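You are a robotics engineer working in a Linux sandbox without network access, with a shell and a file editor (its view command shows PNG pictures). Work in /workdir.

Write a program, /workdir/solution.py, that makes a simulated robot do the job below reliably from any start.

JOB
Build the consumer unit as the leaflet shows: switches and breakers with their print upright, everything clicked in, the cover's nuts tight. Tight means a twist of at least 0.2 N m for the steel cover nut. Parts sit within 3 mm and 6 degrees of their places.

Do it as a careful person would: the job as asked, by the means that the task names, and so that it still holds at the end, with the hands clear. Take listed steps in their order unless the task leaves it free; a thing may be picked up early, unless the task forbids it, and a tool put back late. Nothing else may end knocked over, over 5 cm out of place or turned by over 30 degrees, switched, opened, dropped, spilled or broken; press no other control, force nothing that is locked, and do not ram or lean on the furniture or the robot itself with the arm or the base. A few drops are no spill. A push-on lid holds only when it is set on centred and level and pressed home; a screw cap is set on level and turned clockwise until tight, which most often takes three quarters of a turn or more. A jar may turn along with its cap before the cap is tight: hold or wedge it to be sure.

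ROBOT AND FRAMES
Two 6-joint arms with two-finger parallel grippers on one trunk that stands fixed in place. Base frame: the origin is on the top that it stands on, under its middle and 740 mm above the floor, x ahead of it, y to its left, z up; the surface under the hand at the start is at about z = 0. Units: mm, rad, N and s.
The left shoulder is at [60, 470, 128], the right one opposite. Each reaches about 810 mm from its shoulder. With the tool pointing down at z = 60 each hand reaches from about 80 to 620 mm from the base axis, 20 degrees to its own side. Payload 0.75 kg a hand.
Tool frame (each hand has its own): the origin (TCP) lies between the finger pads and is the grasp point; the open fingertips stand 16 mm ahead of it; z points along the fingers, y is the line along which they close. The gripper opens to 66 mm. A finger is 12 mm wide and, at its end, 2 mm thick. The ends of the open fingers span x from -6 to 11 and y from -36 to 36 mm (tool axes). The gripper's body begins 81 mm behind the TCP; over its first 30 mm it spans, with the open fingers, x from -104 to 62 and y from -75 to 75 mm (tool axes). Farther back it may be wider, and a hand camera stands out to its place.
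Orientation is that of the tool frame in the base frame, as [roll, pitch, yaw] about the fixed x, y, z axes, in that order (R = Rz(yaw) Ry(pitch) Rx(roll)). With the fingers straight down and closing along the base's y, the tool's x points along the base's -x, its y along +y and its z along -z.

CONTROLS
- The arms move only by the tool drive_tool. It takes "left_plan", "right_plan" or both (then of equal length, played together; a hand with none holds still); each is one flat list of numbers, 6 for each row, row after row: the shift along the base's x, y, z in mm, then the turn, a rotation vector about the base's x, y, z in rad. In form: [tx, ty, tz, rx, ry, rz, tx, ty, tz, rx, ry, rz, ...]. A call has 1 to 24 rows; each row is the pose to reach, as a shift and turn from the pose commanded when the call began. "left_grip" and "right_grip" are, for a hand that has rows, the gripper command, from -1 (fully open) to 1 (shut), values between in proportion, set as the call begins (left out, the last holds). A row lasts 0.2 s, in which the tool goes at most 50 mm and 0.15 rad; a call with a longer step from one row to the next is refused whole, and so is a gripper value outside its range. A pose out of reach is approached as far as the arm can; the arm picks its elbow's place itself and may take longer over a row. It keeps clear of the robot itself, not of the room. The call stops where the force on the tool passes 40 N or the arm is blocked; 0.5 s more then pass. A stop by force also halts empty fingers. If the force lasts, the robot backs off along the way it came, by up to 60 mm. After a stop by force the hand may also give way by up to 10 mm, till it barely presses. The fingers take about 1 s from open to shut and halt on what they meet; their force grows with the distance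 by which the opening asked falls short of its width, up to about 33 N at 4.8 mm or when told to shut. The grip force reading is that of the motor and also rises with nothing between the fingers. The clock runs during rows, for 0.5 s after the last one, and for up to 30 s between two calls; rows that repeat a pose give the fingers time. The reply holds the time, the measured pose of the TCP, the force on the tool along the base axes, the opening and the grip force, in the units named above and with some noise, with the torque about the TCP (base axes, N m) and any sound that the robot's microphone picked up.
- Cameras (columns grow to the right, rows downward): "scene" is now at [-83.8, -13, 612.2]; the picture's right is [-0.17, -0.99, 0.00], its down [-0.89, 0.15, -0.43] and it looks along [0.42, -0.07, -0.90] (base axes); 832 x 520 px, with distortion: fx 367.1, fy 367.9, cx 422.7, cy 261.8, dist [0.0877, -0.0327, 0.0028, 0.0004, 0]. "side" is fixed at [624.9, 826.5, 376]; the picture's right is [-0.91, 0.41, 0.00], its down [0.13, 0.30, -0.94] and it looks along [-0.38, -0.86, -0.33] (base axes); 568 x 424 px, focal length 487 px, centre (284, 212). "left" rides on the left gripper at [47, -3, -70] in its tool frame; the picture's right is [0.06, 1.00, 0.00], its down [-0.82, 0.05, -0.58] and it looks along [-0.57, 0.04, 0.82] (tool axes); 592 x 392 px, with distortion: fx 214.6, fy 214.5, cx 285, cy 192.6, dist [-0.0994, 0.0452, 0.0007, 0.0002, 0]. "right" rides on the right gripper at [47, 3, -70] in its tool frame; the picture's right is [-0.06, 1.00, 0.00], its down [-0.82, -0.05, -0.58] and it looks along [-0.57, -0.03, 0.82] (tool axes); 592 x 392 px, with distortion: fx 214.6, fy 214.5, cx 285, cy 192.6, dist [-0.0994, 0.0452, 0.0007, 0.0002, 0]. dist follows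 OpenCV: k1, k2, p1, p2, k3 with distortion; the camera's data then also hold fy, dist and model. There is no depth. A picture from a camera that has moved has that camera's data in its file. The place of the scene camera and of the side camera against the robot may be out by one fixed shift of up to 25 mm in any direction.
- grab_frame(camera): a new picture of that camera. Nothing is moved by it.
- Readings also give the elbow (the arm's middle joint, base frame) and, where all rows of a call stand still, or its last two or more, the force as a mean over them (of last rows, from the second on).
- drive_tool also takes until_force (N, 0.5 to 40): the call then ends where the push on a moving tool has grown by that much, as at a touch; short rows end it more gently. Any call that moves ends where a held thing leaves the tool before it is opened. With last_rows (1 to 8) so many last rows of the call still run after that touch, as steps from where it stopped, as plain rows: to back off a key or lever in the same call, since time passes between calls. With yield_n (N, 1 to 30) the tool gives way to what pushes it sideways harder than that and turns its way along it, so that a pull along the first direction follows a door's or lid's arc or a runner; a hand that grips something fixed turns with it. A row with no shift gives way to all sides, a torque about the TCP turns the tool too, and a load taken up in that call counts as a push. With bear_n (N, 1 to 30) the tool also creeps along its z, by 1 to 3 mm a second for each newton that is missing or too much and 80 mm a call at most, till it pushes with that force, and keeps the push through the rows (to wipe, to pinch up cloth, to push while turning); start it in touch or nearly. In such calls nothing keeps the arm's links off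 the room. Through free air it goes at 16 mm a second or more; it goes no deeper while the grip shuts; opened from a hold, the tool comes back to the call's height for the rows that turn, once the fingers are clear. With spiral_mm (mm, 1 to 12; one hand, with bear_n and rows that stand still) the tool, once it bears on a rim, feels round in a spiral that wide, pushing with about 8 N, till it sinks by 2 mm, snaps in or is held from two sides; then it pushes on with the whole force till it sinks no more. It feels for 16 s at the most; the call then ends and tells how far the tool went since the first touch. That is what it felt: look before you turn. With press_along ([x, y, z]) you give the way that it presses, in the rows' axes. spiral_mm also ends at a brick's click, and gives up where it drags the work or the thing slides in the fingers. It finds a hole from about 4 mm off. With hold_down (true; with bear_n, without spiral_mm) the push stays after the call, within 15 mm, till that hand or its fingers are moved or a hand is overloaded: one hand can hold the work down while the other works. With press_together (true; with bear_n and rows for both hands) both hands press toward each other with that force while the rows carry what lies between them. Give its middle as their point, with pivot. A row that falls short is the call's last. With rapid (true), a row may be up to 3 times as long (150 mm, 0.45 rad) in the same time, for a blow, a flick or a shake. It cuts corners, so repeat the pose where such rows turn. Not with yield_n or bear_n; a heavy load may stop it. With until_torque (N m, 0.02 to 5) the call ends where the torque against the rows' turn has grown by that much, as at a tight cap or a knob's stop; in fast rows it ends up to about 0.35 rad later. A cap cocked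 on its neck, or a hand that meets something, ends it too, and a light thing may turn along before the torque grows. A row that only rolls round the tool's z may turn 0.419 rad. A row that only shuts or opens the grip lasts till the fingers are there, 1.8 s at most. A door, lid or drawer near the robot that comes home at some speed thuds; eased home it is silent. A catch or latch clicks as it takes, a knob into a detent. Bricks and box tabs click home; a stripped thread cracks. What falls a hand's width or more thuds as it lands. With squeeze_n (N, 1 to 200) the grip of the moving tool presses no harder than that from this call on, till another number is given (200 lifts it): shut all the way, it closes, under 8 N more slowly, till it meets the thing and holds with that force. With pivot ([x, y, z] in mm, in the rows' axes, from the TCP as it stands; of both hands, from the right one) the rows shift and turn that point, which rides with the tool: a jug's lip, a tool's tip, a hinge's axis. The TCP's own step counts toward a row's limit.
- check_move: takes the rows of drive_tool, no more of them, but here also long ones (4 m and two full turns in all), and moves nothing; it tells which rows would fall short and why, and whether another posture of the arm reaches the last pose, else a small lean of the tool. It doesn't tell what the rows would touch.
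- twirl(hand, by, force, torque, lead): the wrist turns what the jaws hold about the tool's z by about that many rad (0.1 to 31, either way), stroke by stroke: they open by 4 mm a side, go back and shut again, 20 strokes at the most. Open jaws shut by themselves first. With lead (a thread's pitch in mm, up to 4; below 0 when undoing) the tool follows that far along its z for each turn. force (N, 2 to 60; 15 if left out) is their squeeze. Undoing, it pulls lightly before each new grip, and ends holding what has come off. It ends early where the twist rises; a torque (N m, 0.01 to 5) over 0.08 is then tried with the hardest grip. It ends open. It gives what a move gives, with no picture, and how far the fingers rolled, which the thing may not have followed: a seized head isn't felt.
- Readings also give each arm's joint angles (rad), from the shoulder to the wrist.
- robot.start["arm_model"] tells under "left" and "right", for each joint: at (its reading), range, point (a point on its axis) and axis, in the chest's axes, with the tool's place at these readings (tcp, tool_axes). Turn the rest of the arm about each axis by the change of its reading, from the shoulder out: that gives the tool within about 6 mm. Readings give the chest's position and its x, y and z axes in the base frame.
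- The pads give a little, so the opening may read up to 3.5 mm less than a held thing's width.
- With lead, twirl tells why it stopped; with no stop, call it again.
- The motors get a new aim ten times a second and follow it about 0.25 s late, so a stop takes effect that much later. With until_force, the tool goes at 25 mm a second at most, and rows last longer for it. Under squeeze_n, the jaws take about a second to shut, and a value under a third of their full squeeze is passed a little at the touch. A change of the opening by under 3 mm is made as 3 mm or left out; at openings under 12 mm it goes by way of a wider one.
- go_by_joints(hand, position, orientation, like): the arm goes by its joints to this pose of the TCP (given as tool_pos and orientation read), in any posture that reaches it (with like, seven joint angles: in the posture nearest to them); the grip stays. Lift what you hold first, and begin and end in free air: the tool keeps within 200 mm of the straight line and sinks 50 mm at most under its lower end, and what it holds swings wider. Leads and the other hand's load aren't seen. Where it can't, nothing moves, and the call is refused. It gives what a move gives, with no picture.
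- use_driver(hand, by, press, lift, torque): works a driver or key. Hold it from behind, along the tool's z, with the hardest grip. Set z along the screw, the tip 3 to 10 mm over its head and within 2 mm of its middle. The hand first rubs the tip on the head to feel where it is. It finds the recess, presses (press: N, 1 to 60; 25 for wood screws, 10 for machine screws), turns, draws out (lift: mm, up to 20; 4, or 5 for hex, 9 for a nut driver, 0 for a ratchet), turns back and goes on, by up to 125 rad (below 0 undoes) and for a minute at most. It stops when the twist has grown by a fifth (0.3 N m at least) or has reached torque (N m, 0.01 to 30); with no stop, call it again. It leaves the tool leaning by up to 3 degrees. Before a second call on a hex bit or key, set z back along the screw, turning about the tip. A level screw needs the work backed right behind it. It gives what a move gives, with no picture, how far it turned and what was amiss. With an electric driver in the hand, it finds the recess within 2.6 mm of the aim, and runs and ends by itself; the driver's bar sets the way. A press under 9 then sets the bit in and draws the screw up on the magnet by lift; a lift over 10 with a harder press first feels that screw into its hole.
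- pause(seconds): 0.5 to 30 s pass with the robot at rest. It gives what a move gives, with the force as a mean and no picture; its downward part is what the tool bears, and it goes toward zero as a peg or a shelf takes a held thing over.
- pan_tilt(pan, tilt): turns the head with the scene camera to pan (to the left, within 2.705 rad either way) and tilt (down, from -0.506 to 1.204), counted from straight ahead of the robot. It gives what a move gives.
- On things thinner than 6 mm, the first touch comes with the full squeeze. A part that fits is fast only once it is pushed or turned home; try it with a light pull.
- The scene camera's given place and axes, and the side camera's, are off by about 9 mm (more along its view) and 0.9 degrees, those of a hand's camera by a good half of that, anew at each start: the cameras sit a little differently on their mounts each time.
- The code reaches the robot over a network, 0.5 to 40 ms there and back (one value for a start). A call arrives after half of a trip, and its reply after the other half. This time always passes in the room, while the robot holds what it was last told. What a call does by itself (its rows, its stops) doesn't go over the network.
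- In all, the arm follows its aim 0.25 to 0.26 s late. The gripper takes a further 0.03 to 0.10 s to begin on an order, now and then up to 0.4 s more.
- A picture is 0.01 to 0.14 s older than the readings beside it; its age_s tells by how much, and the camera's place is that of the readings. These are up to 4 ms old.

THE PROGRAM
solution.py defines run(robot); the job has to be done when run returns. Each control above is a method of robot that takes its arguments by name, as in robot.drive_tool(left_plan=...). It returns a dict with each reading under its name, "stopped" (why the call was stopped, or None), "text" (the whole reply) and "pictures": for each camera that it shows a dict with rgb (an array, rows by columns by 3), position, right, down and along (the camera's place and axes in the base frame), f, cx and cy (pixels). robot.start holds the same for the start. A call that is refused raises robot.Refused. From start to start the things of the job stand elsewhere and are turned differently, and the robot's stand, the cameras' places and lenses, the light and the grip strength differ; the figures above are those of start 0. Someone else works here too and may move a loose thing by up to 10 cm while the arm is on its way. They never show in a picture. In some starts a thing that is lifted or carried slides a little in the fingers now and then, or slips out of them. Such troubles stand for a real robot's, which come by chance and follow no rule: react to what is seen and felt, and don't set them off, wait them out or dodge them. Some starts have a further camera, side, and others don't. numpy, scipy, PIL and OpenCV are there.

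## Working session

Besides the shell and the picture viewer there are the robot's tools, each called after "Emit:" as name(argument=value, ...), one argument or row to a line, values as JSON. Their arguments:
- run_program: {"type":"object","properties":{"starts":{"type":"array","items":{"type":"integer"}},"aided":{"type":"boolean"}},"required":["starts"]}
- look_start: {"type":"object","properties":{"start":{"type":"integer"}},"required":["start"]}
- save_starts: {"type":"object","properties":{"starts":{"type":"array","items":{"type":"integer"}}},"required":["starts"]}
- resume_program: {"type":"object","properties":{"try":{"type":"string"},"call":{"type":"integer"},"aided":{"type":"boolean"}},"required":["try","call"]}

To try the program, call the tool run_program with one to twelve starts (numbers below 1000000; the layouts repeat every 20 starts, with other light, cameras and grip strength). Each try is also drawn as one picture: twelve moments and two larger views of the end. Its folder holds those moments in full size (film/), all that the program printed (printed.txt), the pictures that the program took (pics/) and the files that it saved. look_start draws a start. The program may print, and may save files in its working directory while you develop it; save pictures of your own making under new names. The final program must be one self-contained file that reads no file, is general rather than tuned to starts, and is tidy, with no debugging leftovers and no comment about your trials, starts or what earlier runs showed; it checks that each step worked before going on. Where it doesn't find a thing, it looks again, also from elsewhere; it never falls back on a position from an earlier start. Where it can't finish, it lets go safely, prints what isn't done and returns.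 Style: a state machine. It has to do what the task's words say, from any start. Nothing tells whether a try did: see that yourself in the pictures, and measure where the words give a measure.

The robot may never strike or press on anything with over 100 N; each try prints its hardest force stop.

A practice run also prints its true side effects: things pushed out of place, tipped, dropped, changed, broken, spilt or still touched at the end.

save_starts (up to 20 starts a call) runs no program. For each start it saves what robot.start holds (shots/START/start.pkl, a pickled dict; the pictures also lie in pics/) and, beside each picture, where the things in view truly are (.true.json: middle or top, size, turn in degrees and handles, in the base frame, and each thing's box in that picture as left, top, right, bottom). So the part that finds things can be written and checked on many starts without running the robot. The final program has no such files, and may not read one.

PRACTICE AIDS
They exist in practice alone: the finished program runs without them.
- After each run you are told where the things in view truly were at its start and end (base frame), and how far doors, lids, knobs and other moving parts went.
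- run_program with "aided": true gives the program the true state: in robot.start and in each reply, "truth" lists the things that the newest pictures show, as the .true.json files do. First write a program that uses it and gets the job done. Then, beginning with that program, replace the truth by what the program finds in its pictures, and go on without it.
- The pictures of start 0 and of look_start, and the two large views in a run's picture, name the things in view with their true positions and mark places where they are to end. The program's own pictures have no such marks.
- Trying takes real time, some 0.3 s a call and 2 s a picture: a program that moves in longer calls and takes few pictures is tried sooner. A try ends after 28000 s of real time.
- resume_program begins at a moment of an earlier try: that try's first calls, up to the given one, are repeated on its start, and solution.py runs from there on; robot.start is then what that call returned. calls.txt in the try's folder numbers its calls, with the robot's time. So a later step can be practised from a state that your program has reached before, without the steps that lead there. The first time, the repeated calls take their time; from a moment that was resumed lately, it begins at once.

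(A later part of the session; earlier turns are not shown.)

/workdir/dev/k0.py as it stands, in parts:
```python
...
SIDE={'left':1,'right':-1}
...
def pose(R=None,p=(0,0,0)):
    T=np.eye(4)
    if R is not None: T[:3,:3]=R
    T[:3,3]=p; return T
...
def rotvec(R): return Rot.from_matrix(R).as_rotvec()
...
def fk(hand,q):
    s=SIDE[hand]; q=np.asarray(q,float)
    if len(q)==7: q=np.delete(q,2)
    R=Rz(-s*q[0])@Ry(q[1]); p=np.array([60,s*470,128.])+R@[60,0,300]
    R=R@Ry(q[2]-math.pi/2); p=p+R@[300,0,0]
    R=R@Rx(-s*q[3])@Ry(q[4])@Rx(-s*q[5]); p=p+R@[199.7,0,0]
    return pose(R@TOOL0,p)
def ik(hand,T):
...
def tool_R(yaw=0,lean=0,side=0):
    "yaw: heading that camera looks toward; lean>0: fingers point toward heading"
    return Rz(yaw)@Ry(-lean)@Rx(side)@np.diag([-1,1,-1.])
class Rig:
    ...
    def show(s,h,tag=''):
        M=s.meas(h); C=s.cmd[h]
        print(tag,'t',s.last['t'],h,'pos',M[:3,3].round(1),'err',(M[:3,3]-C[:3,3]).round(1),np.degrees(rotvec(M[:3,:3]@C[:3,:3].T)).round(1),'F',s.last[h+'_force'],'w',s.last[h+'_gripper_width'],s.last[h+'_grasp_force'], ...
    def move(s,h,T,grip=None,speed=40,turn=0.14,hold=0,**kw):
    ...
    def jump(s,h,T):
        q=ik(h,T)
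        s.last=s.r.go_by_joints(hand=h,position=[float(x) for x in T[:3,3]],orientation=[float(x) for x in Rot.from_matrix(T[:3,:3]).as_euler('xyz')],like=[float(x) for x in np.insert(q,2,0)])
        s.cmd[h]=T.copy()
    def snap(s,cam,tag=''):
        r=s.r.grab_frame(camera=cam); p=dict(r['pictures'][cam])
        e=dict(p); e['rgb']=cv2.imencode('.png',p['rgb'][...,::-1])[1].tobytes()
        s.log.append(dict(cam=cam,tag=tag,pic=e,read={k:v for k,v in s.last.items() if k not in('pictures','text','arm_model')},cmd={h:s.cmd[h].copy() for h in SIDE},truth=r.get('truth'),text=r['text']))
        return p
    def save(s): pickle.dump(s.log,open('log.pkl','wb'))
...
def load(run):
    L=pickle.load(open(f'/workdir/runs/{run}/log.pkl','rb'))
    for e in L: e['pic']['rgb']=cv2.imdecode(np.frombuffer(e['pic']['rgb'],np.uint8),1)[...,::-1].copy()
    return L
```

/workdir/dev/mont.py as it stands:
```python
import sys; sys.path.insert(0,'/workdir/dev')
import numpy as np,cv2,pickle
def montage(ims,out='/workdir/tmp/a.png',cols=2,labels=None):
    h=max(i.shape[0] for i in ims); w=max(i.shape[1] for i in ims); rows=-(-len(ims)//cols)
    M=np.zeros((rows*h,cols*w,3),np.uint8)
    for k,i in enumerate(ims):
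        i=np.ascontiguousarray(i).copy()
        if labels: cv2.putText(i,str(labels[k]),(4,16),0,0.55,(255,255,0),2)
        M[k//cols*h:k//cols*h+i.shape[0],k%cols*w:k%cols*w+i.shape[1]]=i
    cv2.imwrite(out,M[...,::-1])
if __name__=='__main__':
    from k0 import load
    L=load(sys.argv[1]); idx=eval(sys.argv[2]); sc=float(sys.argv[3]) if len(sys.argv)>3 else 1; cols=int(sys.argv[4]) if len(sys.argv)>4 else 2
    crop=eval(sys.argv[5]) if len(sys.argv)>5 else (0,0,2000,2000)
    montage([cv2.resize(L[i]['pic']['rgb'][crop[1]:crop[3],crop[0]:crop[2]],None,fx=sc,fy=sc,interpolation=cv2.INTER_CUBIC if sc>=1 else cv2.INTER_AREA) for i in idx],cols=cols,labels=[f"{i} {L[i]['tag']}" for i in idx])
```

View /workdir/tmp/a.png

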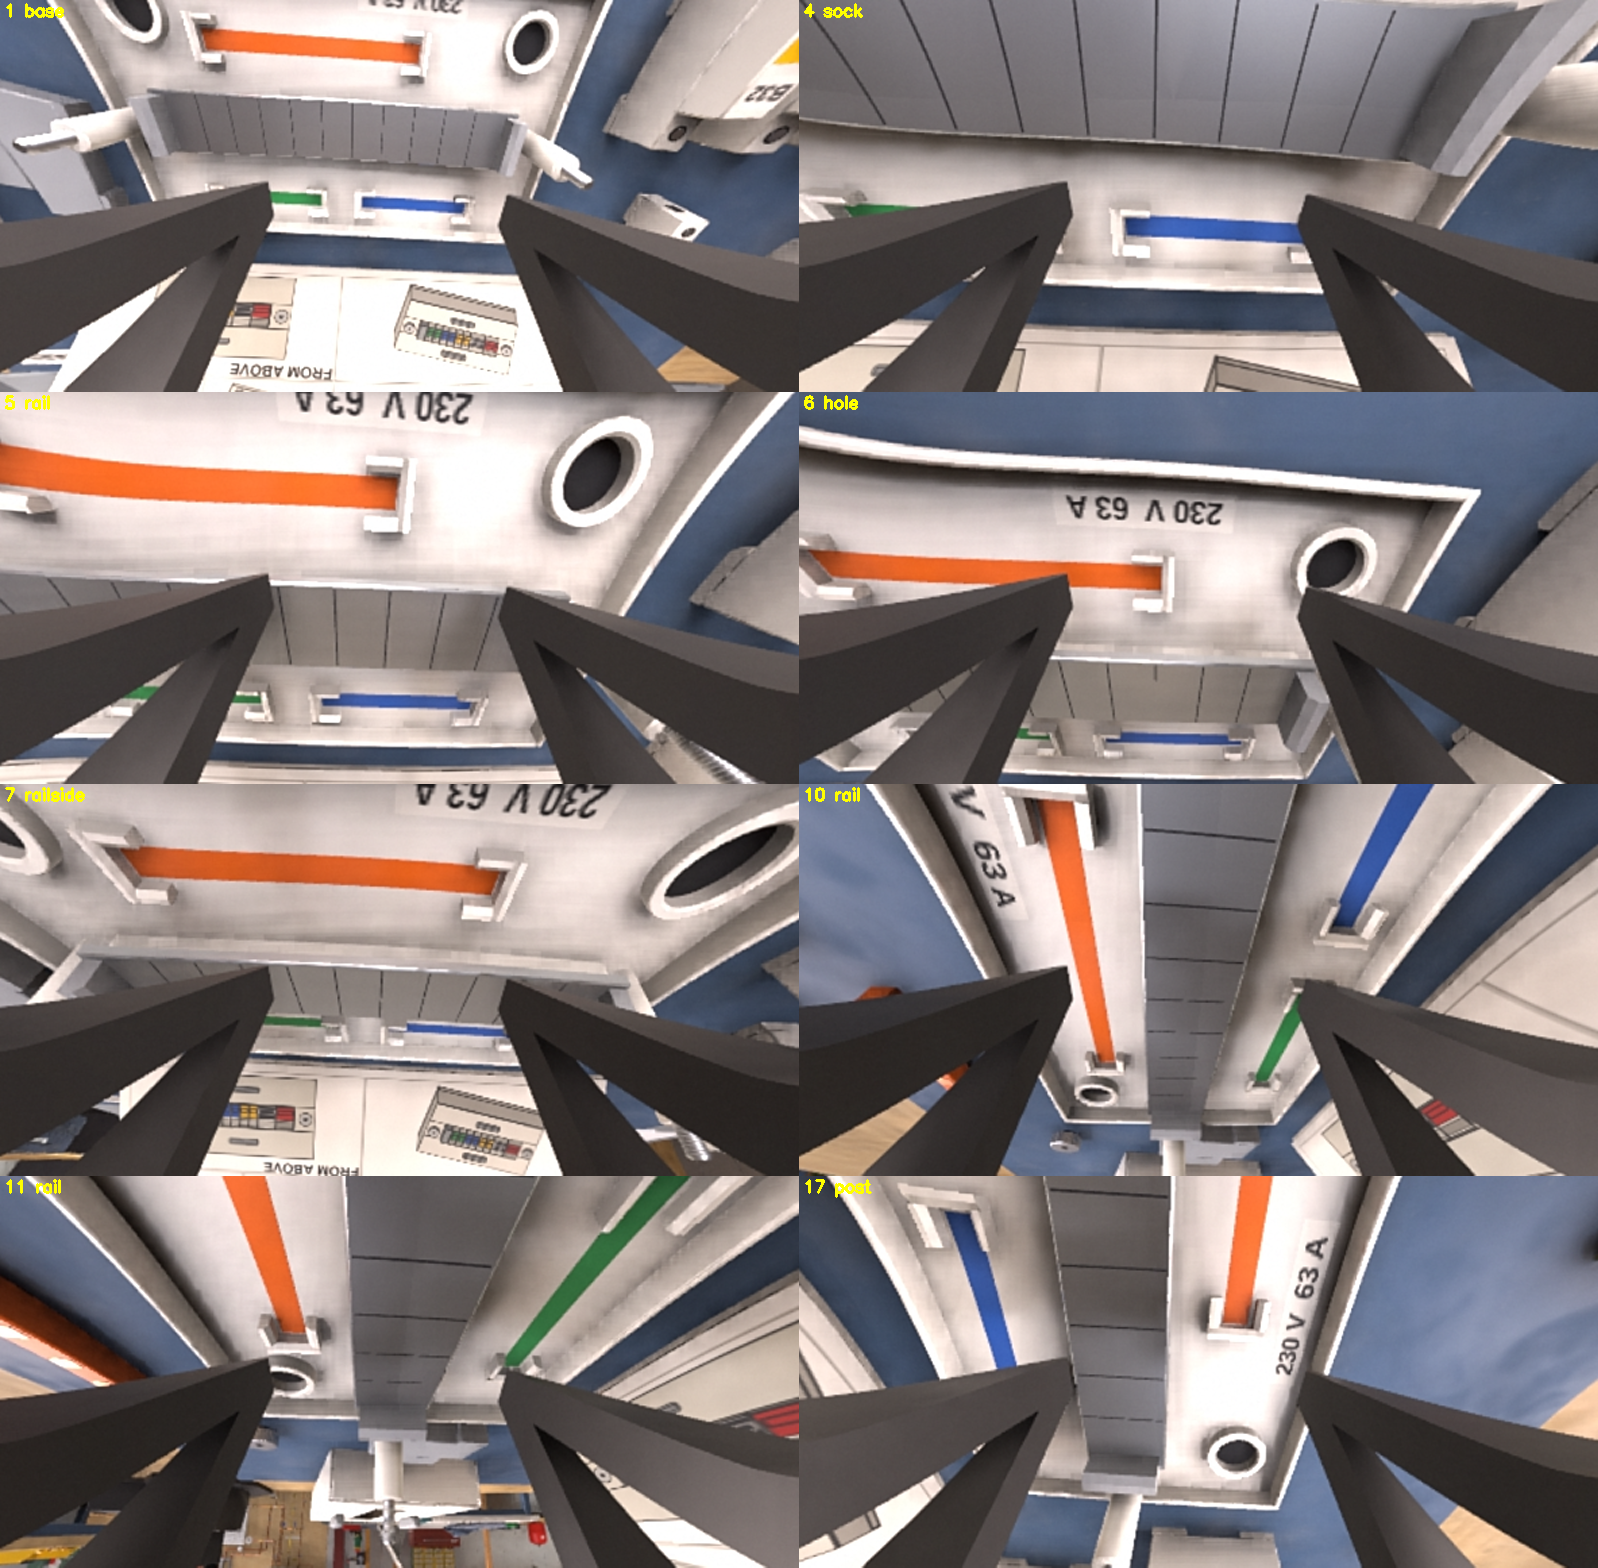

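```bash
cd /workdir && cat > tmp/ex2.py <<'EOF'

def run(robot):
    np.set_printoptions(precision=2,suppress=True,linewidth=200)
    g=Rig(robot)
    def look(h,target,yaw,lean,dist,tag,up=15):
        R=tool_R(math.radians(yaw),math.radians(lean))
        a=math.radians(35-up); d=np.array([-math.sin(a),0,math.cos(a)])
        p=np.array(target)-R@(np.array([47,0,-70])+d*dist)
        T=pose(R,p)
        if ik(h,T) is None: print('unreach',tag,p); return
        C=g.cmd[h]
        if np.linalg.norm(C[:2,3]-p[:2])>60 or np.linalg.norm(rotvec(C[:3,:3]@R.T))>0.8:
            g.move(h,pose(C[:3,:3],[C[0,3],C[1,3],max(150,C[2,3])])); g.move(h,pose(R,[p[0],p[1],max(150,p[2])]))
        g.move(h,T,hold=1); g.show(h,tag); g.snap(h,tag)
    h='left'
    look(h,[190,225,20],-110,10,105,'grom')
    look(h,[190,225,20],-110,40,105,'grom',up=25)
    look(h,[137,165,14],-83,5,100,'gromside')
    look(h,[137,165,14],-173,5,100,'gromside')
    look(h,[168,63,15],-90,5,105,'green')
    look(h,[168,63,15],-90,35,110,'green',up=25)
    look(h,[168,63,15],-180,5,105,'green')
    look(h,[168,63,15],0,5,105,'green')
    look(h,[316,242,60],0,0,130,'brk')
    look(h,[316,242,50],90,10,150,'brk',up=10)
    look(h,[441,296,50],90,10,150,'brk',up=10)
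    look(h,[441,296,50],-90,10,150,'brk',up=10)
    look(h,[460,482,30],0,0,150,'sw',up=20)
    look(h,[460,482,30],-90,5,150,'sw',up=20)
    look(h,[460,482,30],90,5,150,'sw',up=20)
    g.move(h,pose(tool_R(),[330,420,220]))
    h='right'
    look(h,[393,-150,20],30,0,150,'blank',up=20)
    look(h,[360,-348,60],0,0,220,'cover',up=20)
    look(h,[360,-348,60],80,0,190,'cover',up=20)
    look(h,[360,-348,60],0,25,150,'cover',up=20)
    look(h,[270,-130,15],30,0,130,'nut',up=20)
    look(h,[222,-36,16],0,0,110,'bus',up=15)
    look(h,[222,-36,16],0,35,115,'bus',up=25)
    look(h,[222,-36,16],90,25,130,'bus',up=20)
    look(h,[151,-21,14],134,25,110,'blue',up=20)
    look(h,[151,-21,14],44,5,110,'blue',up=20)
    g.move(h,pose(tool_R(),[330,-420,220]))
    g.snap('scene')
    g.save()
EOF
cat dev/k0.py tmp/ex2.py > solution.py
```

```text
(no output)
```

Emit:
run_program(
  starts=[4],
)

```text
start 4: the program ran to its end; ended at 121 s after 97 calls; force stops 0; side effects: none; picture: runs/004_start4/film.png
truly, at the start (base frame, mm): consumer unit base middle [363.0, 52.0, 52.0], turned -91.0 degrees; orange busbar middle [222.0, -36.0, 16.0], turned -91.0 degrees; white front cover middle [360.0, -348.0, 43.0], turned -104.0 degrees; cable grommet middle [190.0, 225.0, 20.0], turned 33.0 degrees; cable grommet middle [137.0, 165.0, 14.0], turned -83.0 degrees; blue neutral bar middle [151.0, -21.0, 14.0], turned 44.0 degrees; green earth bar middle [168.0, 63.0, 15.0], turned 175.0 degrees; red main switch middle [505.0, 491.0, 25.0], turned 89.0 degrees; black trip switch middle [422.0, 482.0, 27.0], turned 87.0 degrees; yellow breaker middle [317.0, 342.0, 46.0], turned -91.0 degrees; yellow breaker middle [316.0, 242.0, 46.0], turned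 -91.0 degrees; blue breaker middle [318.0, 442.0, 46.0], turned -91.0 degrees; blue breaker middle [316.0, 292.0, 46.0], turned -91.0 degrees; green breaker middle [318.0, 392.0, 46.0], turned -91.0 degrees; green breaker middle [441.0, 296.0, 46.0], turned -91.0 degrees; grey blanking module middle [393.0, -150.0, 18.0], turned -110.0 degrees
truly, at the end (base frame, mm): consumer unit base middle [363.0, 52.0, 52.0], turned -91.0 degrees; orange busbar middle [222.0, -36.0, 16.0], turned -91.0 degrees; white front cover middle [360.0, -348.0, 43.0], turned -104.0 degrees; cable grommet middle [190.0, 225.0, 20.0], turned 33.0 degrees; cable grommet middle [137.0, 165.0, 14.0], turned -83.0 degrees; blue neutral bar middle [151.0, -21.0, 14.0], turned 44.0 degrees; green earth bar middle [168.0, 63.0, 15.0], turned 175.0 degrees; red main switch middle [505.0, 491.0, 25.0], turned 89.0 degrees; black trip switch middle [422.0, 482.0, 27.0], turned 87.0 degrees; yellow breaker middle [317.0, 342.0, 46.0], turned -91.0 degrees; yellow breaker middle [316.0, 242.0, 46.0], turned -91.0 degrees; blue breaker middle [318.0, 442.0, 46.0], turned -91.0 degrees; blue breaker middle [316.0, 292.0, 46.0], turned -91.0 degrees; green breaker middle [318.0, 392.0, 46.0], turned -91.0 degrees; green breaker middle [441.0, 296.0, 46.0], turned -91.0 degrees; grey blanking module middle [393.0, -150.0, 18.0], turned -110.0 degrees
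0.  -0.1] F [-0.9, -1.4, 3.0] w 66.0 0.1 stop None []
green t 24.1 left pos [166.3  64.7  57.3] err [-1.7  2.6 -5.1] [ 0.5  0.6 -0.3] F [2.5, -7.5, -2.5] w 66.0 0.0 stop None []
green t 29.7 left pos [159.1  63.6  46.2] err [-0.4  0.6  1.7] [0.6 1.1 0.7] F [-0.3, -0.2, 2.7] w 66.0 0.1 stop None []
green t 37.4 left pos [174.1  63.1  45.3] err [-2.4  0.1  0.8] [ 0.7 -1.   0. ] F [1.3, -2.4, 3.4] w 66.0 0.0 stop None []
brk t 41.3 left pos [316.5 240.2 117.2] err [-2.  -1.8  5. ] [ 0.2 -0.9  0.1] F [-0.1, -2.5, 4.1] w 66.0 0.1 stop None []
brk t 46.2 left pos [316.4 214.3 117.3] err [ 0.4 -0.1  5.2] [ 1.3  0.3 -0.1] F [1.3, -0.3, 3.2] w 66.0 0.2 stop None []
brk t 49.3 left pos [437.8 266.2 112.4] err [-3.2 -2.2  0.3] [ 1.2  0.5 -0.5] F [0.6, -0.7, 2.8] w 66.0 0.0 stop None []
brk t 56.3 left pos [440.9 323.9 114.4] err [-0.1  0.3  2.3] [-0.7  0.5 -0.1] F [-0.5, -1.2, 3.1] w 66.0 0.0 stop None []
sw t 61.2 left pos [466.  479.9 107.4] err [-2.2 -2.1  2.5] [-0.  -0.5 -0.3] F [0.3, -0.5, 3.7] w 66.0 0.0 stop None []
sw t 66.4 left pos [457.9 478.5 106.4] err [-2.1 -1.9  1.1] [-1.   0.5  0.3] F [0.8, -0.5, 3.4] w 66.0 0.0 stop None []
sw t 73.7 left pos [458.9 484.5 109.2] err [-1.1  0.9  3.9] [ 0.9  0.5 -0.1] F [1.0, 0.8, 3.2] w 66.0 0.0 stop None []
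blank t 81.0 right pos [ 400.9 -146.    96. ] err [ 0.8 -0.1  1.1] [ 0.1 -0.4 -0.2] F [1.3, 1.3, 3.3] w 66.0 0.0 stop None []
cover t 84.7 right pos [ 350.8 -344.8  200.1] err [ 0.7  3.2 -2.4] [-0.6  0.1  0.5] F [7.0, 3.3, 1.7] w 66.0 0.0 stop None []
cover t 89.0 right pos [ 359.9 -348.5  176.9] err [0.3 1.6 3.4] [0.8 0.3 0.3] F [3.0, 1.6, 3.1] w 66.0 0.1 stop None []
cover t 93.5 right pos [ 337.1 -349.7  137.4] err [ 1.3 -1.7  6.1] [-0.2 -0.6 -0.3] F [1.1, -0.7, 3.0] w 66.0 0.0 stop None []
nut t 97.4 right pos [ 281.3 -124.1   71.9] err [-0.3 -0.8  1.3] [ 0.1 -0.8 -0.2] F [0.6, 0.1, 2.6] w 66.0 0.2 stop None []
bus t 101.3 right pos [235.8 -37.2  49.7] err [ 4.4 -1.2  0.3] [-0.7 -0.7 -0.1] F [0.6, 1.0, 2.3] w 66.0 0.1 stop None []
bus t 103.1 right pos [220.4 -37.8  57.7] err [ 1.1 -1.8 -9.2] [-1.6 -0.3  0.1] F [1.7, 8.9, -1.9] w 66.0 0.1 stop None []
bus t 108.6 right pos [221.7 -48.9  72.8] err [-0.3 -1.5  0.8] [0.4 0.3 0.1] F [0.1, 1.5, 3.6] w 66.0 0.0 stop None []
blue t 112.8 right pos [151.9 -22.3  56. ] err [ 1.9 -2.4  1.3] [ 0.2  0.9 -0.4] F [0.3, 0.2, 3.0] w 66.0 0.0 stop None []
blue t 118.3 right pos [163.5 -11.   51.8] err [ 1.5 -0.6  0.1] [ 0.1 -0.6 -0.3] F [0.7, 0.4, 3.4] w 66.0 0.0 stop None []
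```

```bash
cd /workdir && python3 dev/mont.py 004_start4 "[0,1,2,3,4,5,6,7]" 2.2 3 "(165,0,405,240)"
```

```text
(no output)
```

View /workdir/tmp/a.png

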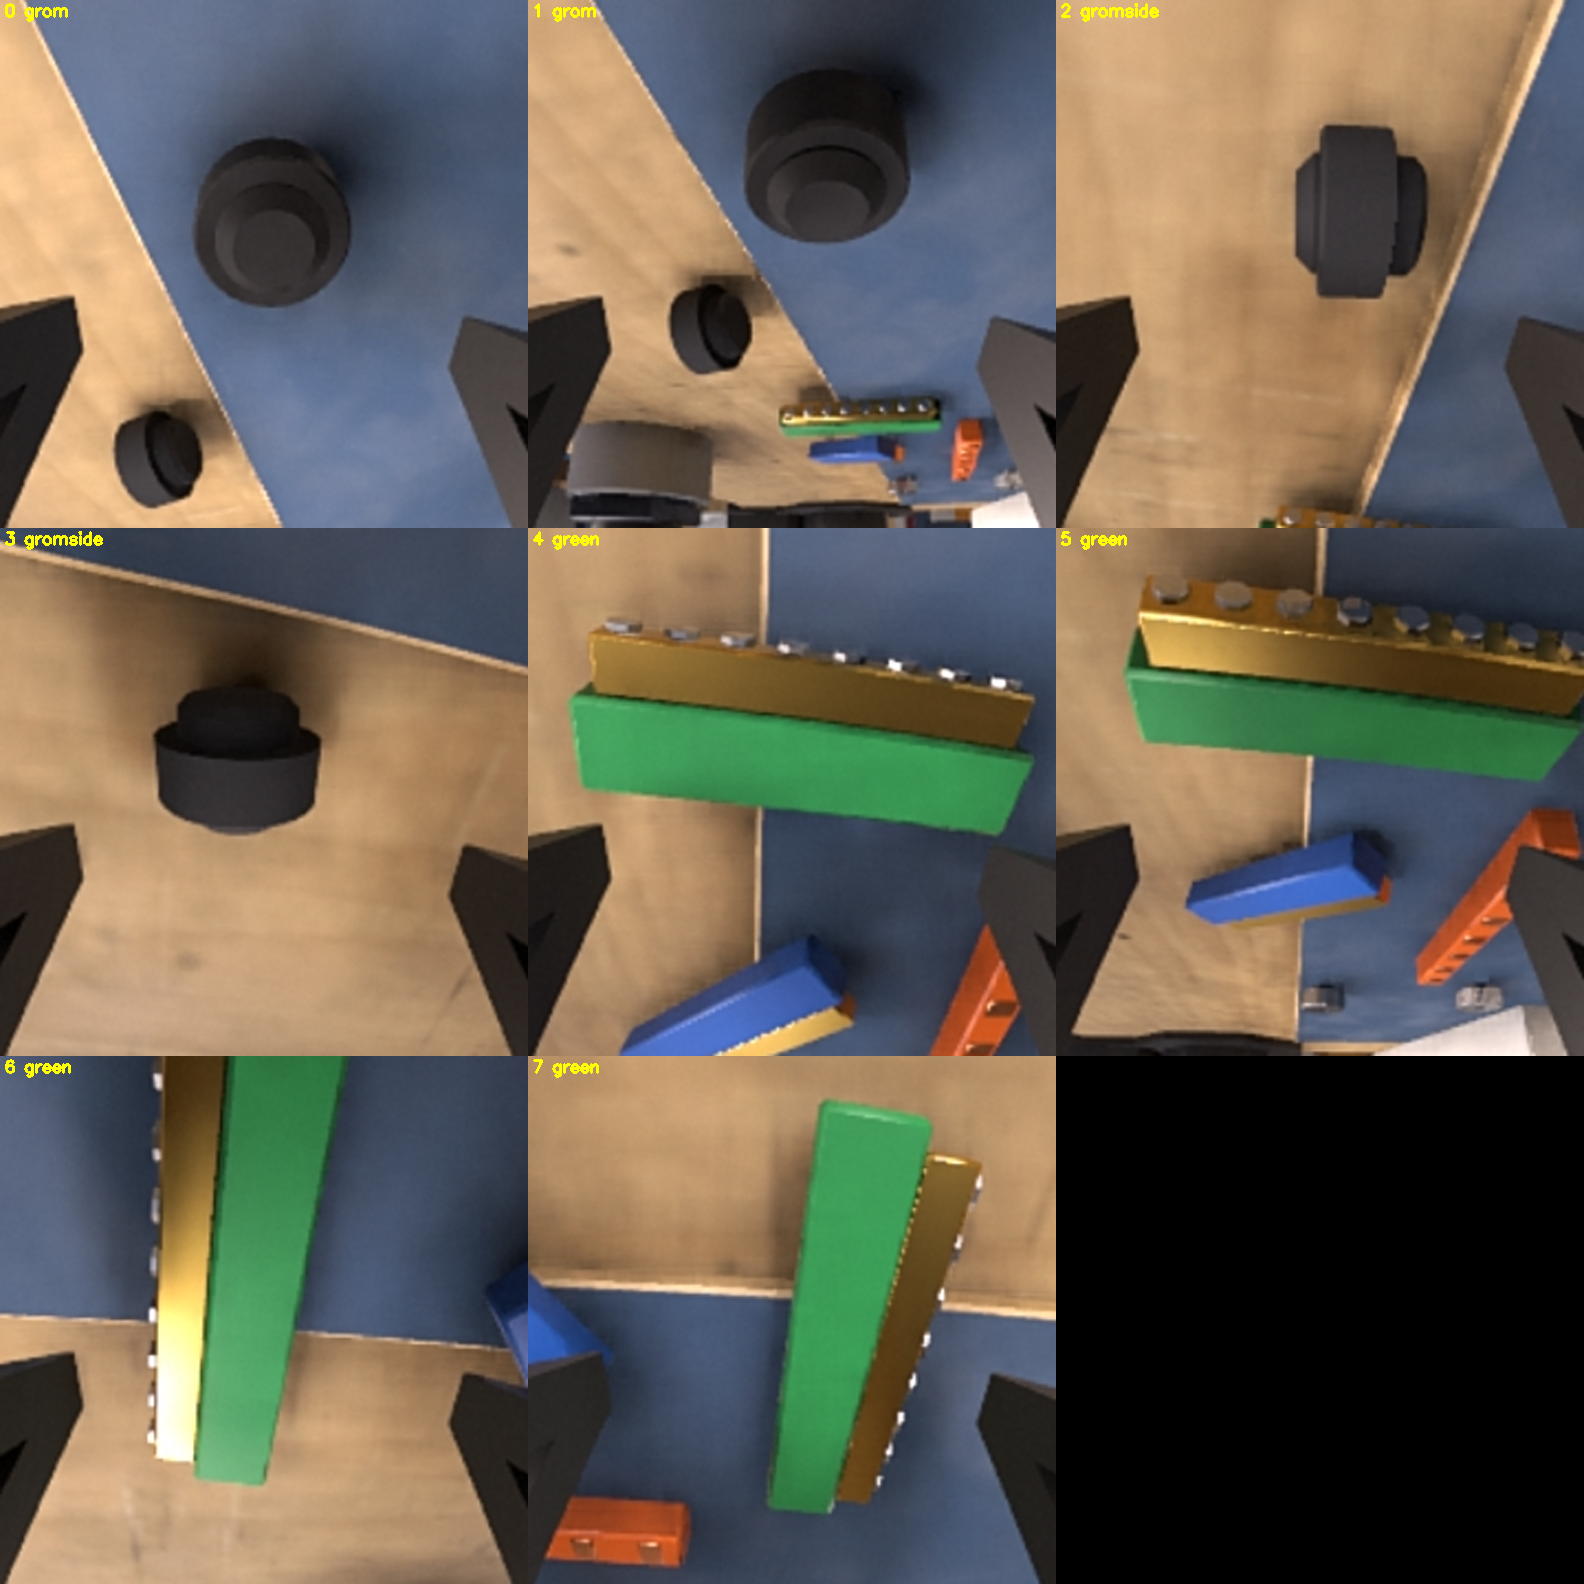

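```bash
cd /workdir && python3 dev/mont.py 004_start4 "[8,9,10,11,12,13,14,15]" 1.75 2 "(60,0,510,235)"; python3 - <<'EOF'
import shutil; shutil.copy('/workdir/tmp/a.png','/workdir/tmp/b.png')
EOF
python3 dev/mont.py 004_start4 "[16,17,18,19,20,21,22,23]" 1.75 2 "(60,0,510,235)"
```

```text
(no output)
```

View /workdir/tmp/b.png

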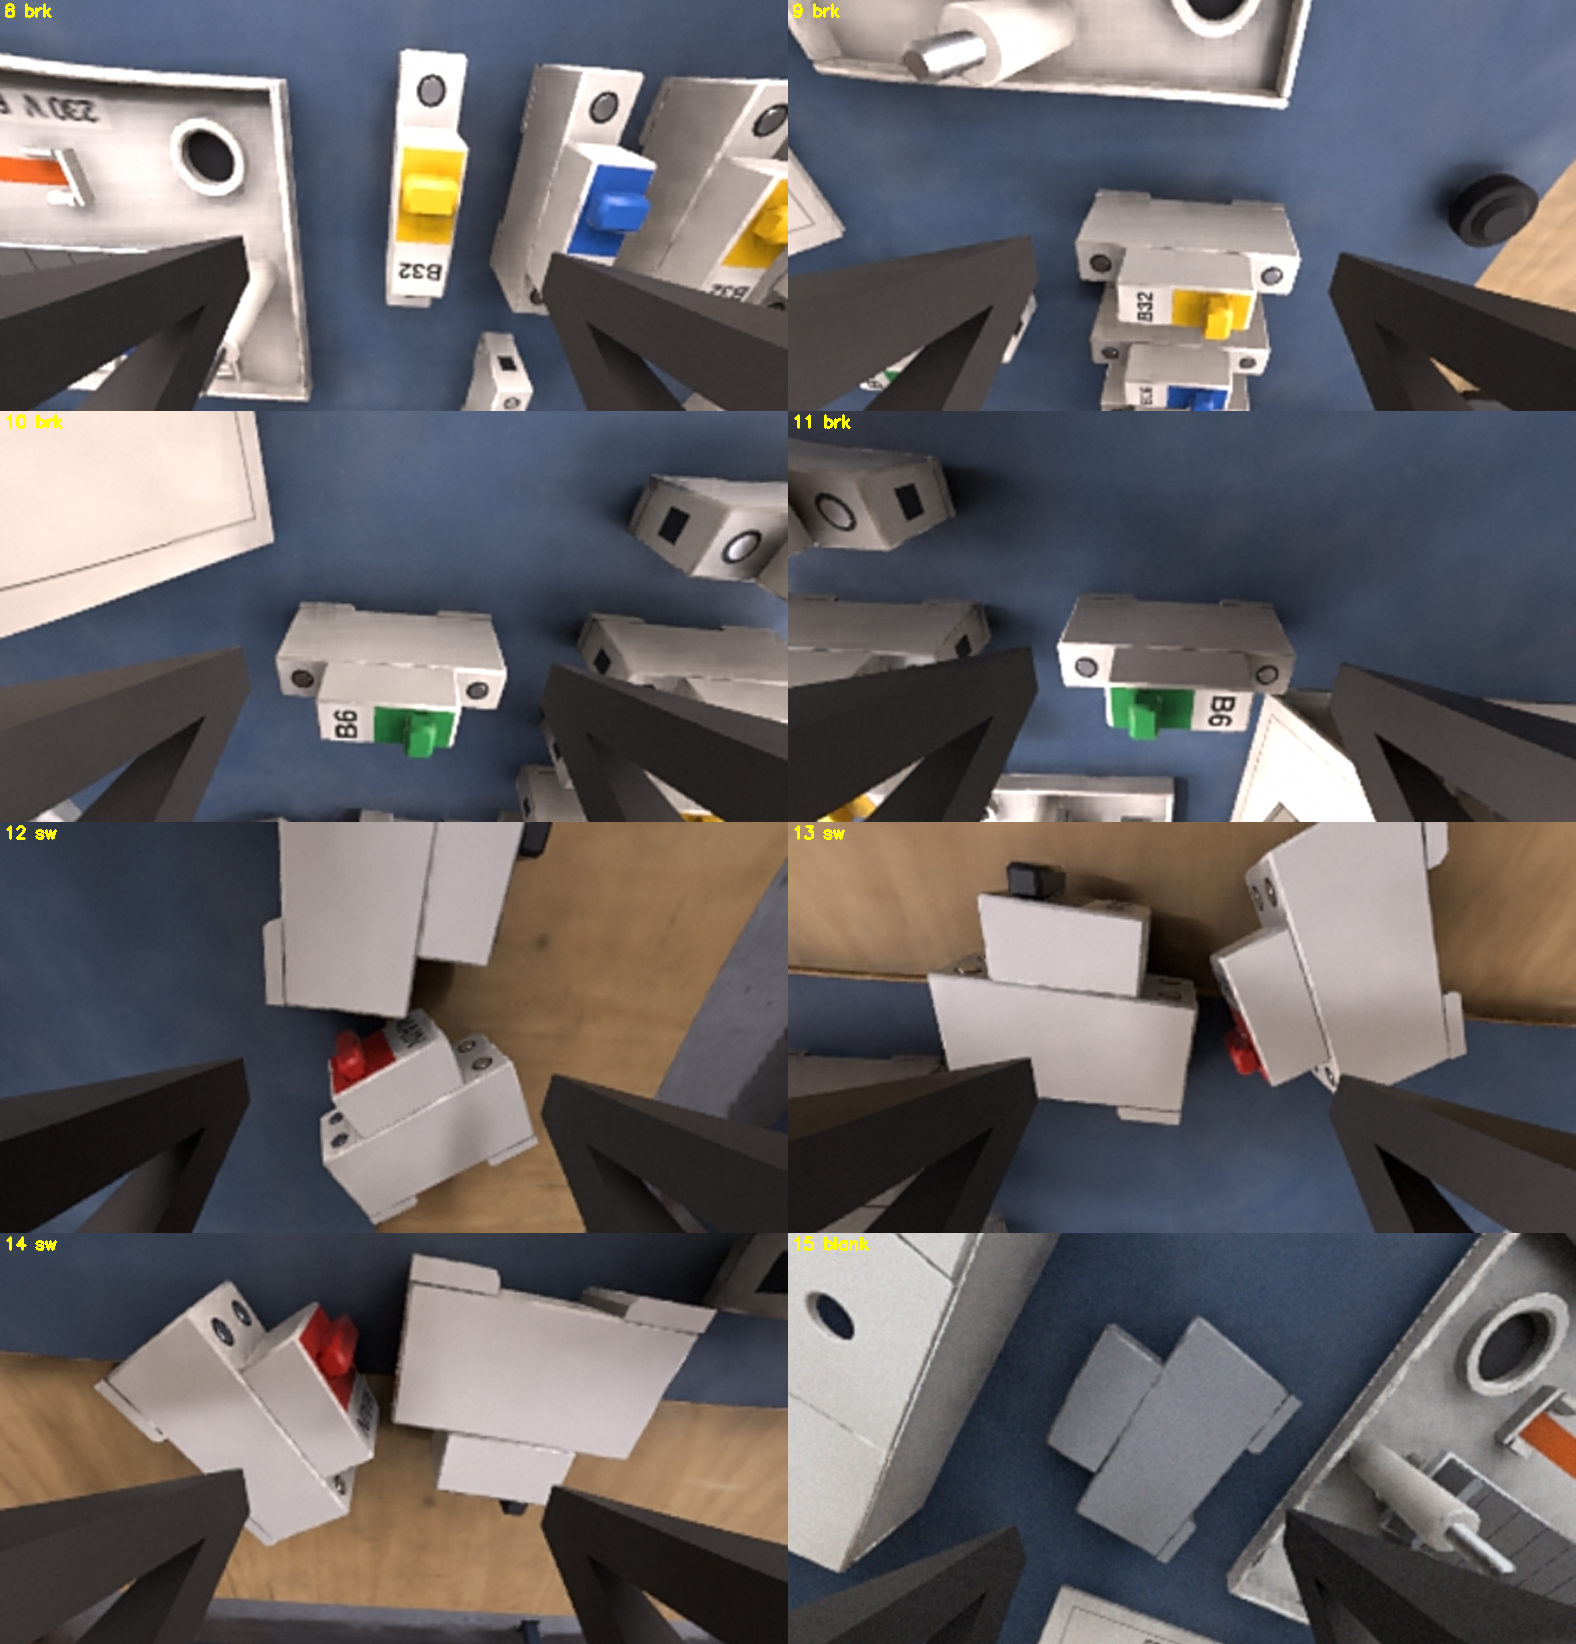

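View /workdir/tmp/a.png

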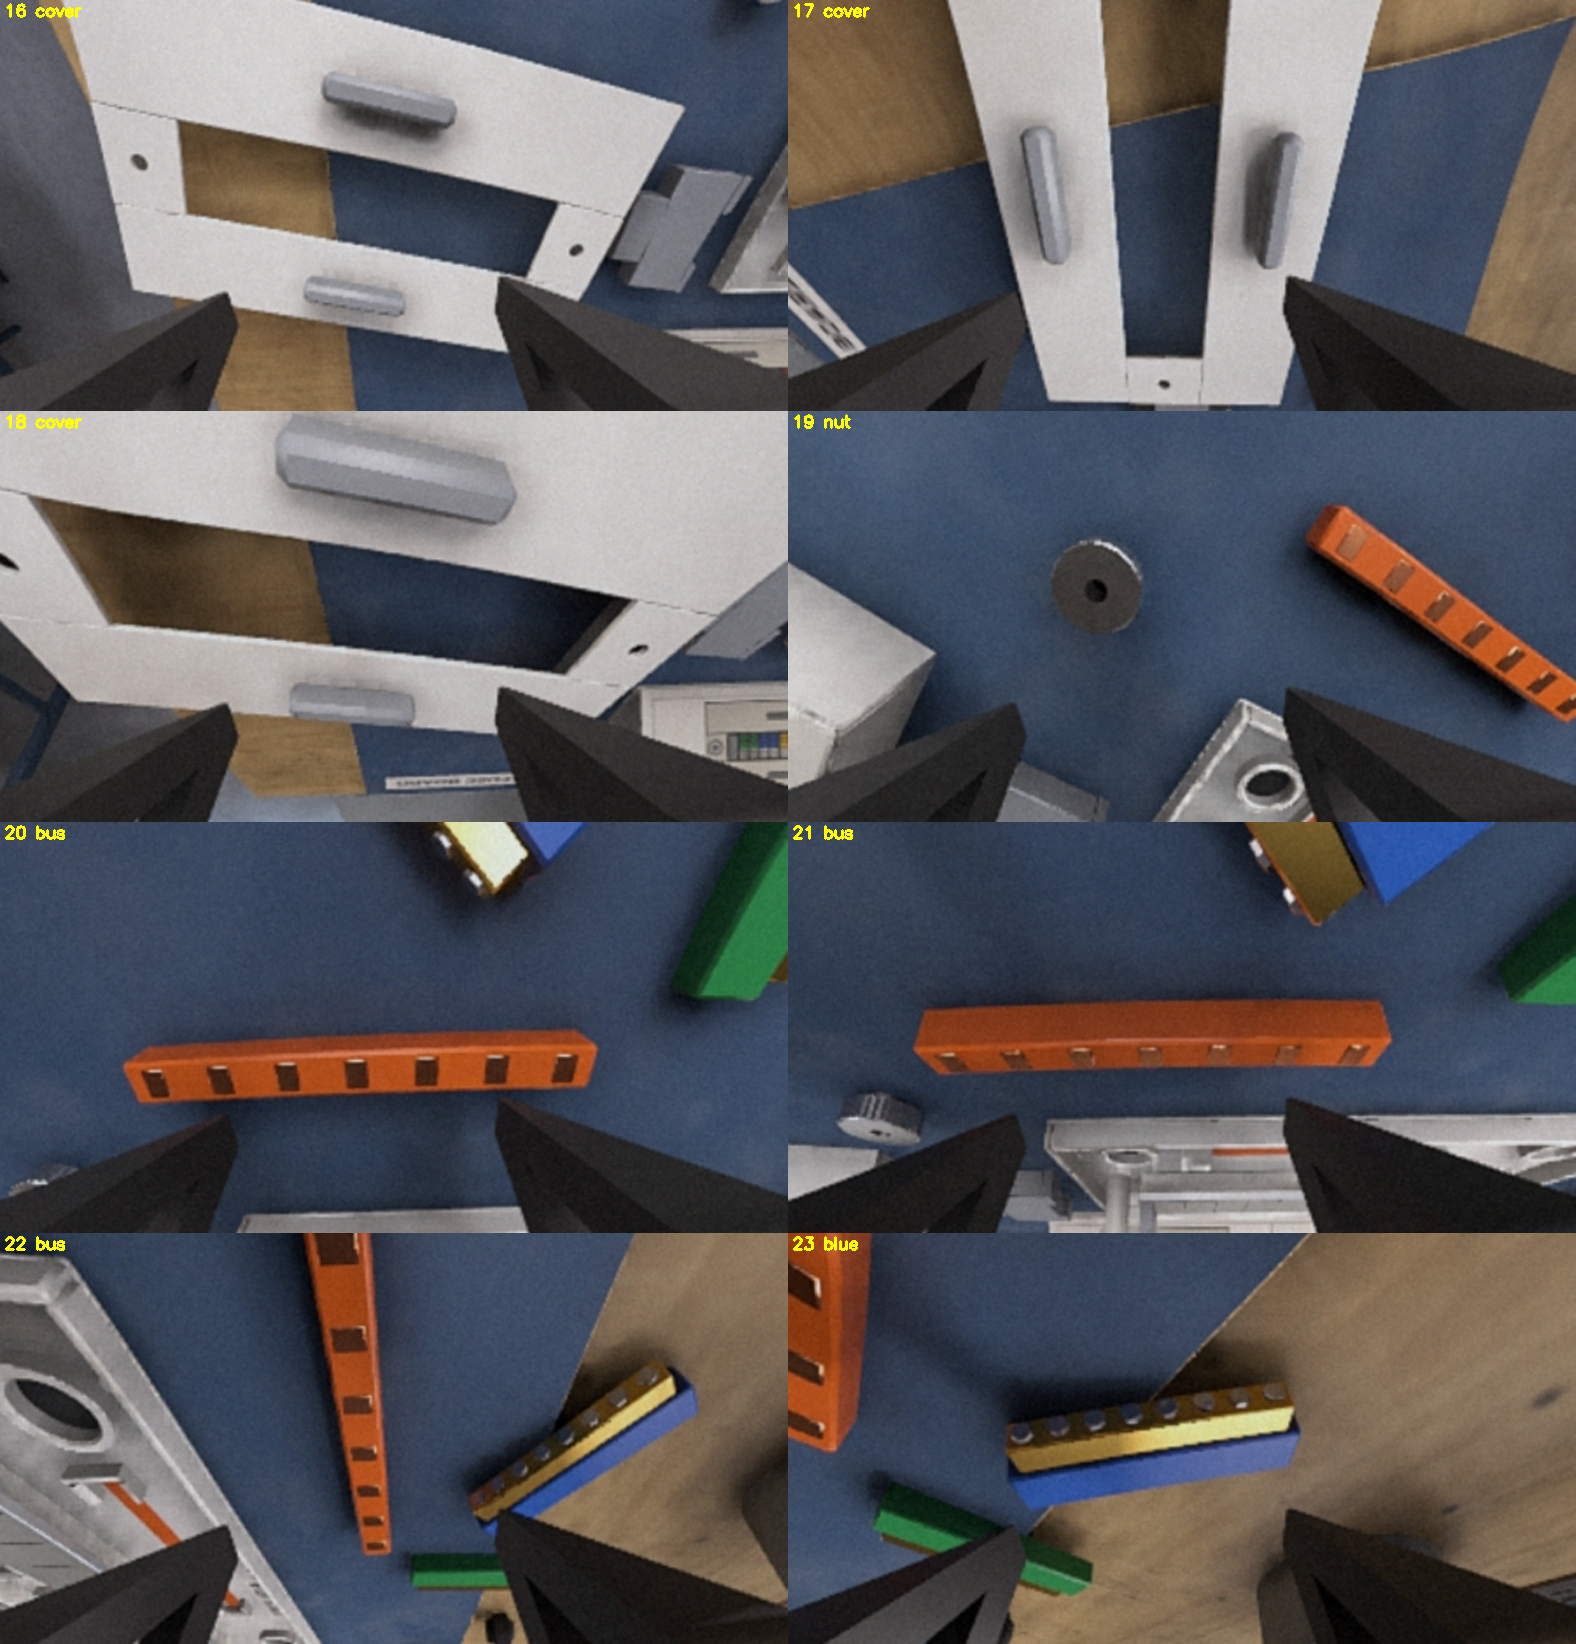

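```bash
cd /workdir
cat > tmp/t.py <<'EOF'
import sys; sys.path.insert(0,'dev')
from k0 import *
np.set_printoptions(precision=3,suppress=True,linewidth=200)
def jac(h,q):
    T=fk(h,q); J=np.zeros((6,6))
    for i in range(6):
        d=np.array(q,float); d[i]+=1e-6; U=fk(h,d); J[:3,i]=(U[:3,3]-T[:3,3])/1e-3; J[3:,i]=rotvec(U[:3,:3]@T[:3,:3].T)/1e-6
    return J
D={'left':[],'right':[]}
for run in ('003_start4','004_start4'):
    for e in load(run):
        h=e['cam']
        if h not in SIDE: continue
        r=e['read']; q=np.delete(r[h+'_joint angles'],2); qc=ik(h,e['cmd'][h])
        tau=jac(h,q).T@np.r_[r[h+'_force'],r[h+'_ft_torque']]
        D[h].append(np.r_[qc-q,tau])
        if run[2]=='3' or h=='right': print(h,q,(1000*(qc-q)).round(0),tau.round(2))
for h in D:
    A=np.array(D[h])
    for i in range(6):
        k,b=np.polyfit(A[:,i],A[:,6+i],1); print(h,i,round(k,1),round(b,2),np.std(A[:,6+i]-k*A[:,i]-b).round(2),A[:,i].min().round(3),A[:,i].max().round(3))
EOF
python3 tmp/t.py
cat > tmp/ex3.py <<'EOF'

def run(robot):
    np.set_printoptions(precision=2,suppress=True,linewidth=200)
    g=Rig(robot); r=math.radians
    def both(TL,TR,grip=None,hold=0):
        for h,T in (('left',TL),('right',TR)): g.jump(h,T)
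    both(pose(tool_R(r(0)),[300,470,230]),pose(tool_R(r(0)),[300,-470,230]))
    g.last=robot.pan_tilt(pan=0,tilt=1.0); g.snap('scene','park'); g.snap('left','park'); g.snap('right','park')
    for h,s in SIDE.items():
        for p,yaw in (([420,300,190],-60),([330,100,190],-45),([230,230,190],-90),([330,60,170],0),([330,60,170],-110)):
            g.jump(h,pose(tool_R(r(s*yaw),r(0)),[p[0],p[1]*s,p[2]])); g.last=robot.pause(seconds=0.5); g.snap(h,'survey')
        g.jump(h,pose(tool_R(r(0)),[300,470*s,230]))
    g.save()
EOF
cat dev/k0.py tmp/ex3.py > solution.py
```

```text
left [ 0.721 -0.106  1.782 -0.003  1.466  0.195] [10.  1.  4.  3. -5. 13.] [-0.11 -0.57  0.5  -0.08  0.81 -0.06]
left [ 0.911  0.48   1.122 -0.012  1.555  0.906] [ -3.   3. -13.  12.  -5.   2.] [ 0.31  1.03  3.23  0.12  2.22 -0.11]
left [ 0.829  0.482  1.246 -0.012  1.421  0.836] [ -7.   1.  -4.  12.  -4. -14.] [-0.01 -1.   -1.59  0.08 -0.73  0.14]
left [ 0.981  0.658  0.967 -0.155  1.438  0.988] [-8. -4. -8. 10. -7. -2.] [ 0.2   1.18  3.44  0.31  2.63 -0.11]
left [ 0.841  0.621  1.218 -0.016  1.332  0.848] [ -7. -20.  -7.  16.  -3. -14.] [-0.1  -0.57 -3.42 -0.1  -2.52  0.09]
left [ 0.911  0.483  1.447 -0.016  1.241  0.911] [-13. -20.   1.  16. -10. -13.] [-0.12  0.09 -2.92 -0.22 -2.17 -0.15]
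left [ 0.948  0.403  1.59  -0.016  1.175  0.949] [-11. -17.   1.  16. -10. -12.] [ 0.27  0.31 -2.74 -0.04 -2.04 -0.15]
left [ 1.134  0.393  1.637 -0.494  0.984  1.382] [ -6.   1.  -8.  16.  -6. -11.] [-0.52 -0.58 -0.53 -0.25 -0.14 -0.06]
left [ 1.136  0.34   1.555 -0.454  1.133  1.309] [ -8. -17. -28.  19.   1. -26.] [-0.51  2.27  1.25  0.19 -0.14  0.08]
left [ 0.852  0.379  1.415  0.197  1.168 -0.775] [  0.  -1. -15. -11.   3.   0.] [ 0.29  0.16  2.67 -0.07  1.9   0.1 ]
left [ 0.852  0.447  1.513  0.215  0.993 -0.812] [ 0. -3.  7. -9. -5. -4.] [ 0.26 -1.52 -1.24  0.22 -0.2   0.06]
left [ 0.85   0.482  1.569  0.635  0.714 -1.129] [ -2.  -3.   0. -13.  -4.   5.] [-0.26 -2.38 -1.92  0.35 -0.38  0.06]
left [ 0.848  0.412  1.398  0.201  1.176 -0.792] [  4. -34.   2. -15.  -5.  17.] [-0.05  2.39  1.18 -0.2  -0.21 -0.13]
left [ 0.888  0.382  1.4    0.017  1.388 -1.459] [ 14. -21.   4. -17. -11.   5.] [-0.44  0.01 -2.79 -0.08 -2.23  0.13]
left [ 0.899  0.372  1.417 -0.002  1.372  0.108] [  3. -11. -13.   2.   5.   8.] [ 0.06  0.96 -0.16 -0.12 -0.68 -0.14]
left [ 0.904  0.372  1.403 -0.014  1.396  1.689] [ -2. -11.   1.  14. -19.  -2.] [-0.05  1.29  2.62 -0.1   1.31 -0.13]
left [ 0.906  0.377  1.391 -0.009  1.412  2.473] [ -4. -16.  13.   9. -35.  -0.] [-0.52  0.43  1.64 -0.33  1.1  -0.14]
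left [ 0.906  0.422  1.508 -0.009  1.234  2.473] [ -4.  -4.  14.   9. -32.  -0.] [-0.07 -1.86 -1.42 -0.05 -0.15 -0.03]
left [ 0.906  0.393  1.407 -0.009  1.403  2.473] [ -4. -32.  -3.   9. -26.  -0.] [ 0.11  2.03  1.19  0.07 -0.17  0.01]
right [ 0.761  0.433  1.407 -0.003  1.297  0.241] [ 0.  2.  0.  3.  3. -3.] [ 0.08 -1.54 -1.4   0.06 -0.3  -0.06]
right [ 0.412 -0.131  1.813 -0.009  1.466  0.403] [-14. -13.   6.   9.   0.  -5.] [ 0.1  -0.07 -2.4   0.13 -1.64 -0.02]
right [ 0.375 -0.101  1.861  0.014  1.382 -1.028] [  6.  -3.  13. -14. -10.  12.] [ 0.02 -0.75 -1.69  0.02 -0.59  0.1 ]
right [ 0.567 -0.368  2.321 -0.325  0.834  0.745] [  1.  10.  11.   9. -15.  -1.] [-0.31 -0.77 -1.09 -0.29 -0.13 -0.04]
right [ 1.007  0.272  1.744 -0.01   1.117  0.49 ] [ -5.   9.  -8.  10.   8. -11.] [-0.21 -1.   -0.75 -0.1   0.01  0.02]
right [ 1.192  0.482  1.487 -0.017  1.18   1.201] [  3.  -6.  12.  17. -14.  -6.] [-0.03 -1.06 -0.89 -0.01 -0.12 -0.05]
right [ 1.468  0.438  1.67  -0.703  1.105  1.806] [ -0. -25.   4.   7.  -7.   3.] [ 0.74  0.22 -2.35 -0.39 -1.78 -0.04]
right [ 1.119  0.197  1.925  0.325  0.642 -0.677] [  5.   6.  -7. -17.   4.  19.] [ 0.22 -1.56 -1.53  0.2  -0.33  0.01]
right [ 1.194  0.347  1.763  0.529  0.913 -1.44 ] [ 12.   2.  -4. -20.  -9.  15.] [-0.11 -1.25 -0.85  0.15  0.01  0.03]
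right [ 1.375  0.442  1.552 -0.068  1.075  0.642] [ -2.   0.  -2.  12.   3. -12.] [-0.21 -1.52 -1.03 -0.09 -0.04 -0.07]
left 0 -2.8 -0.01 0.28 -0.015 0.014
left 1 -63.3 -0.67 0.93 -0.034 0.017
left 2 -50.9 -0.49 1.64 -0.028 0.029
left 3 -4.0 0.03 0.18 -0.023 0.022
left 4 -7.6 -0.2 1.1 -0.04 0.006
left 5 -0.6 -0.01 0.09 -0.026 0.028
right 0 -1.5 0.03 0.28 -0.014 0.012
right 1 -43.7 -1.01 0.38 -0.025 0.01
right 2 -20.1 -1.35 0.55 -0.008 0.013
right 3 -7.8 -0.02 0.15 -0.02 0.017
right 4 2.8 -0.48 0.63 -0.015 0.008
right 5 3.0 -0.01 0.04 -0.012 0.019
```

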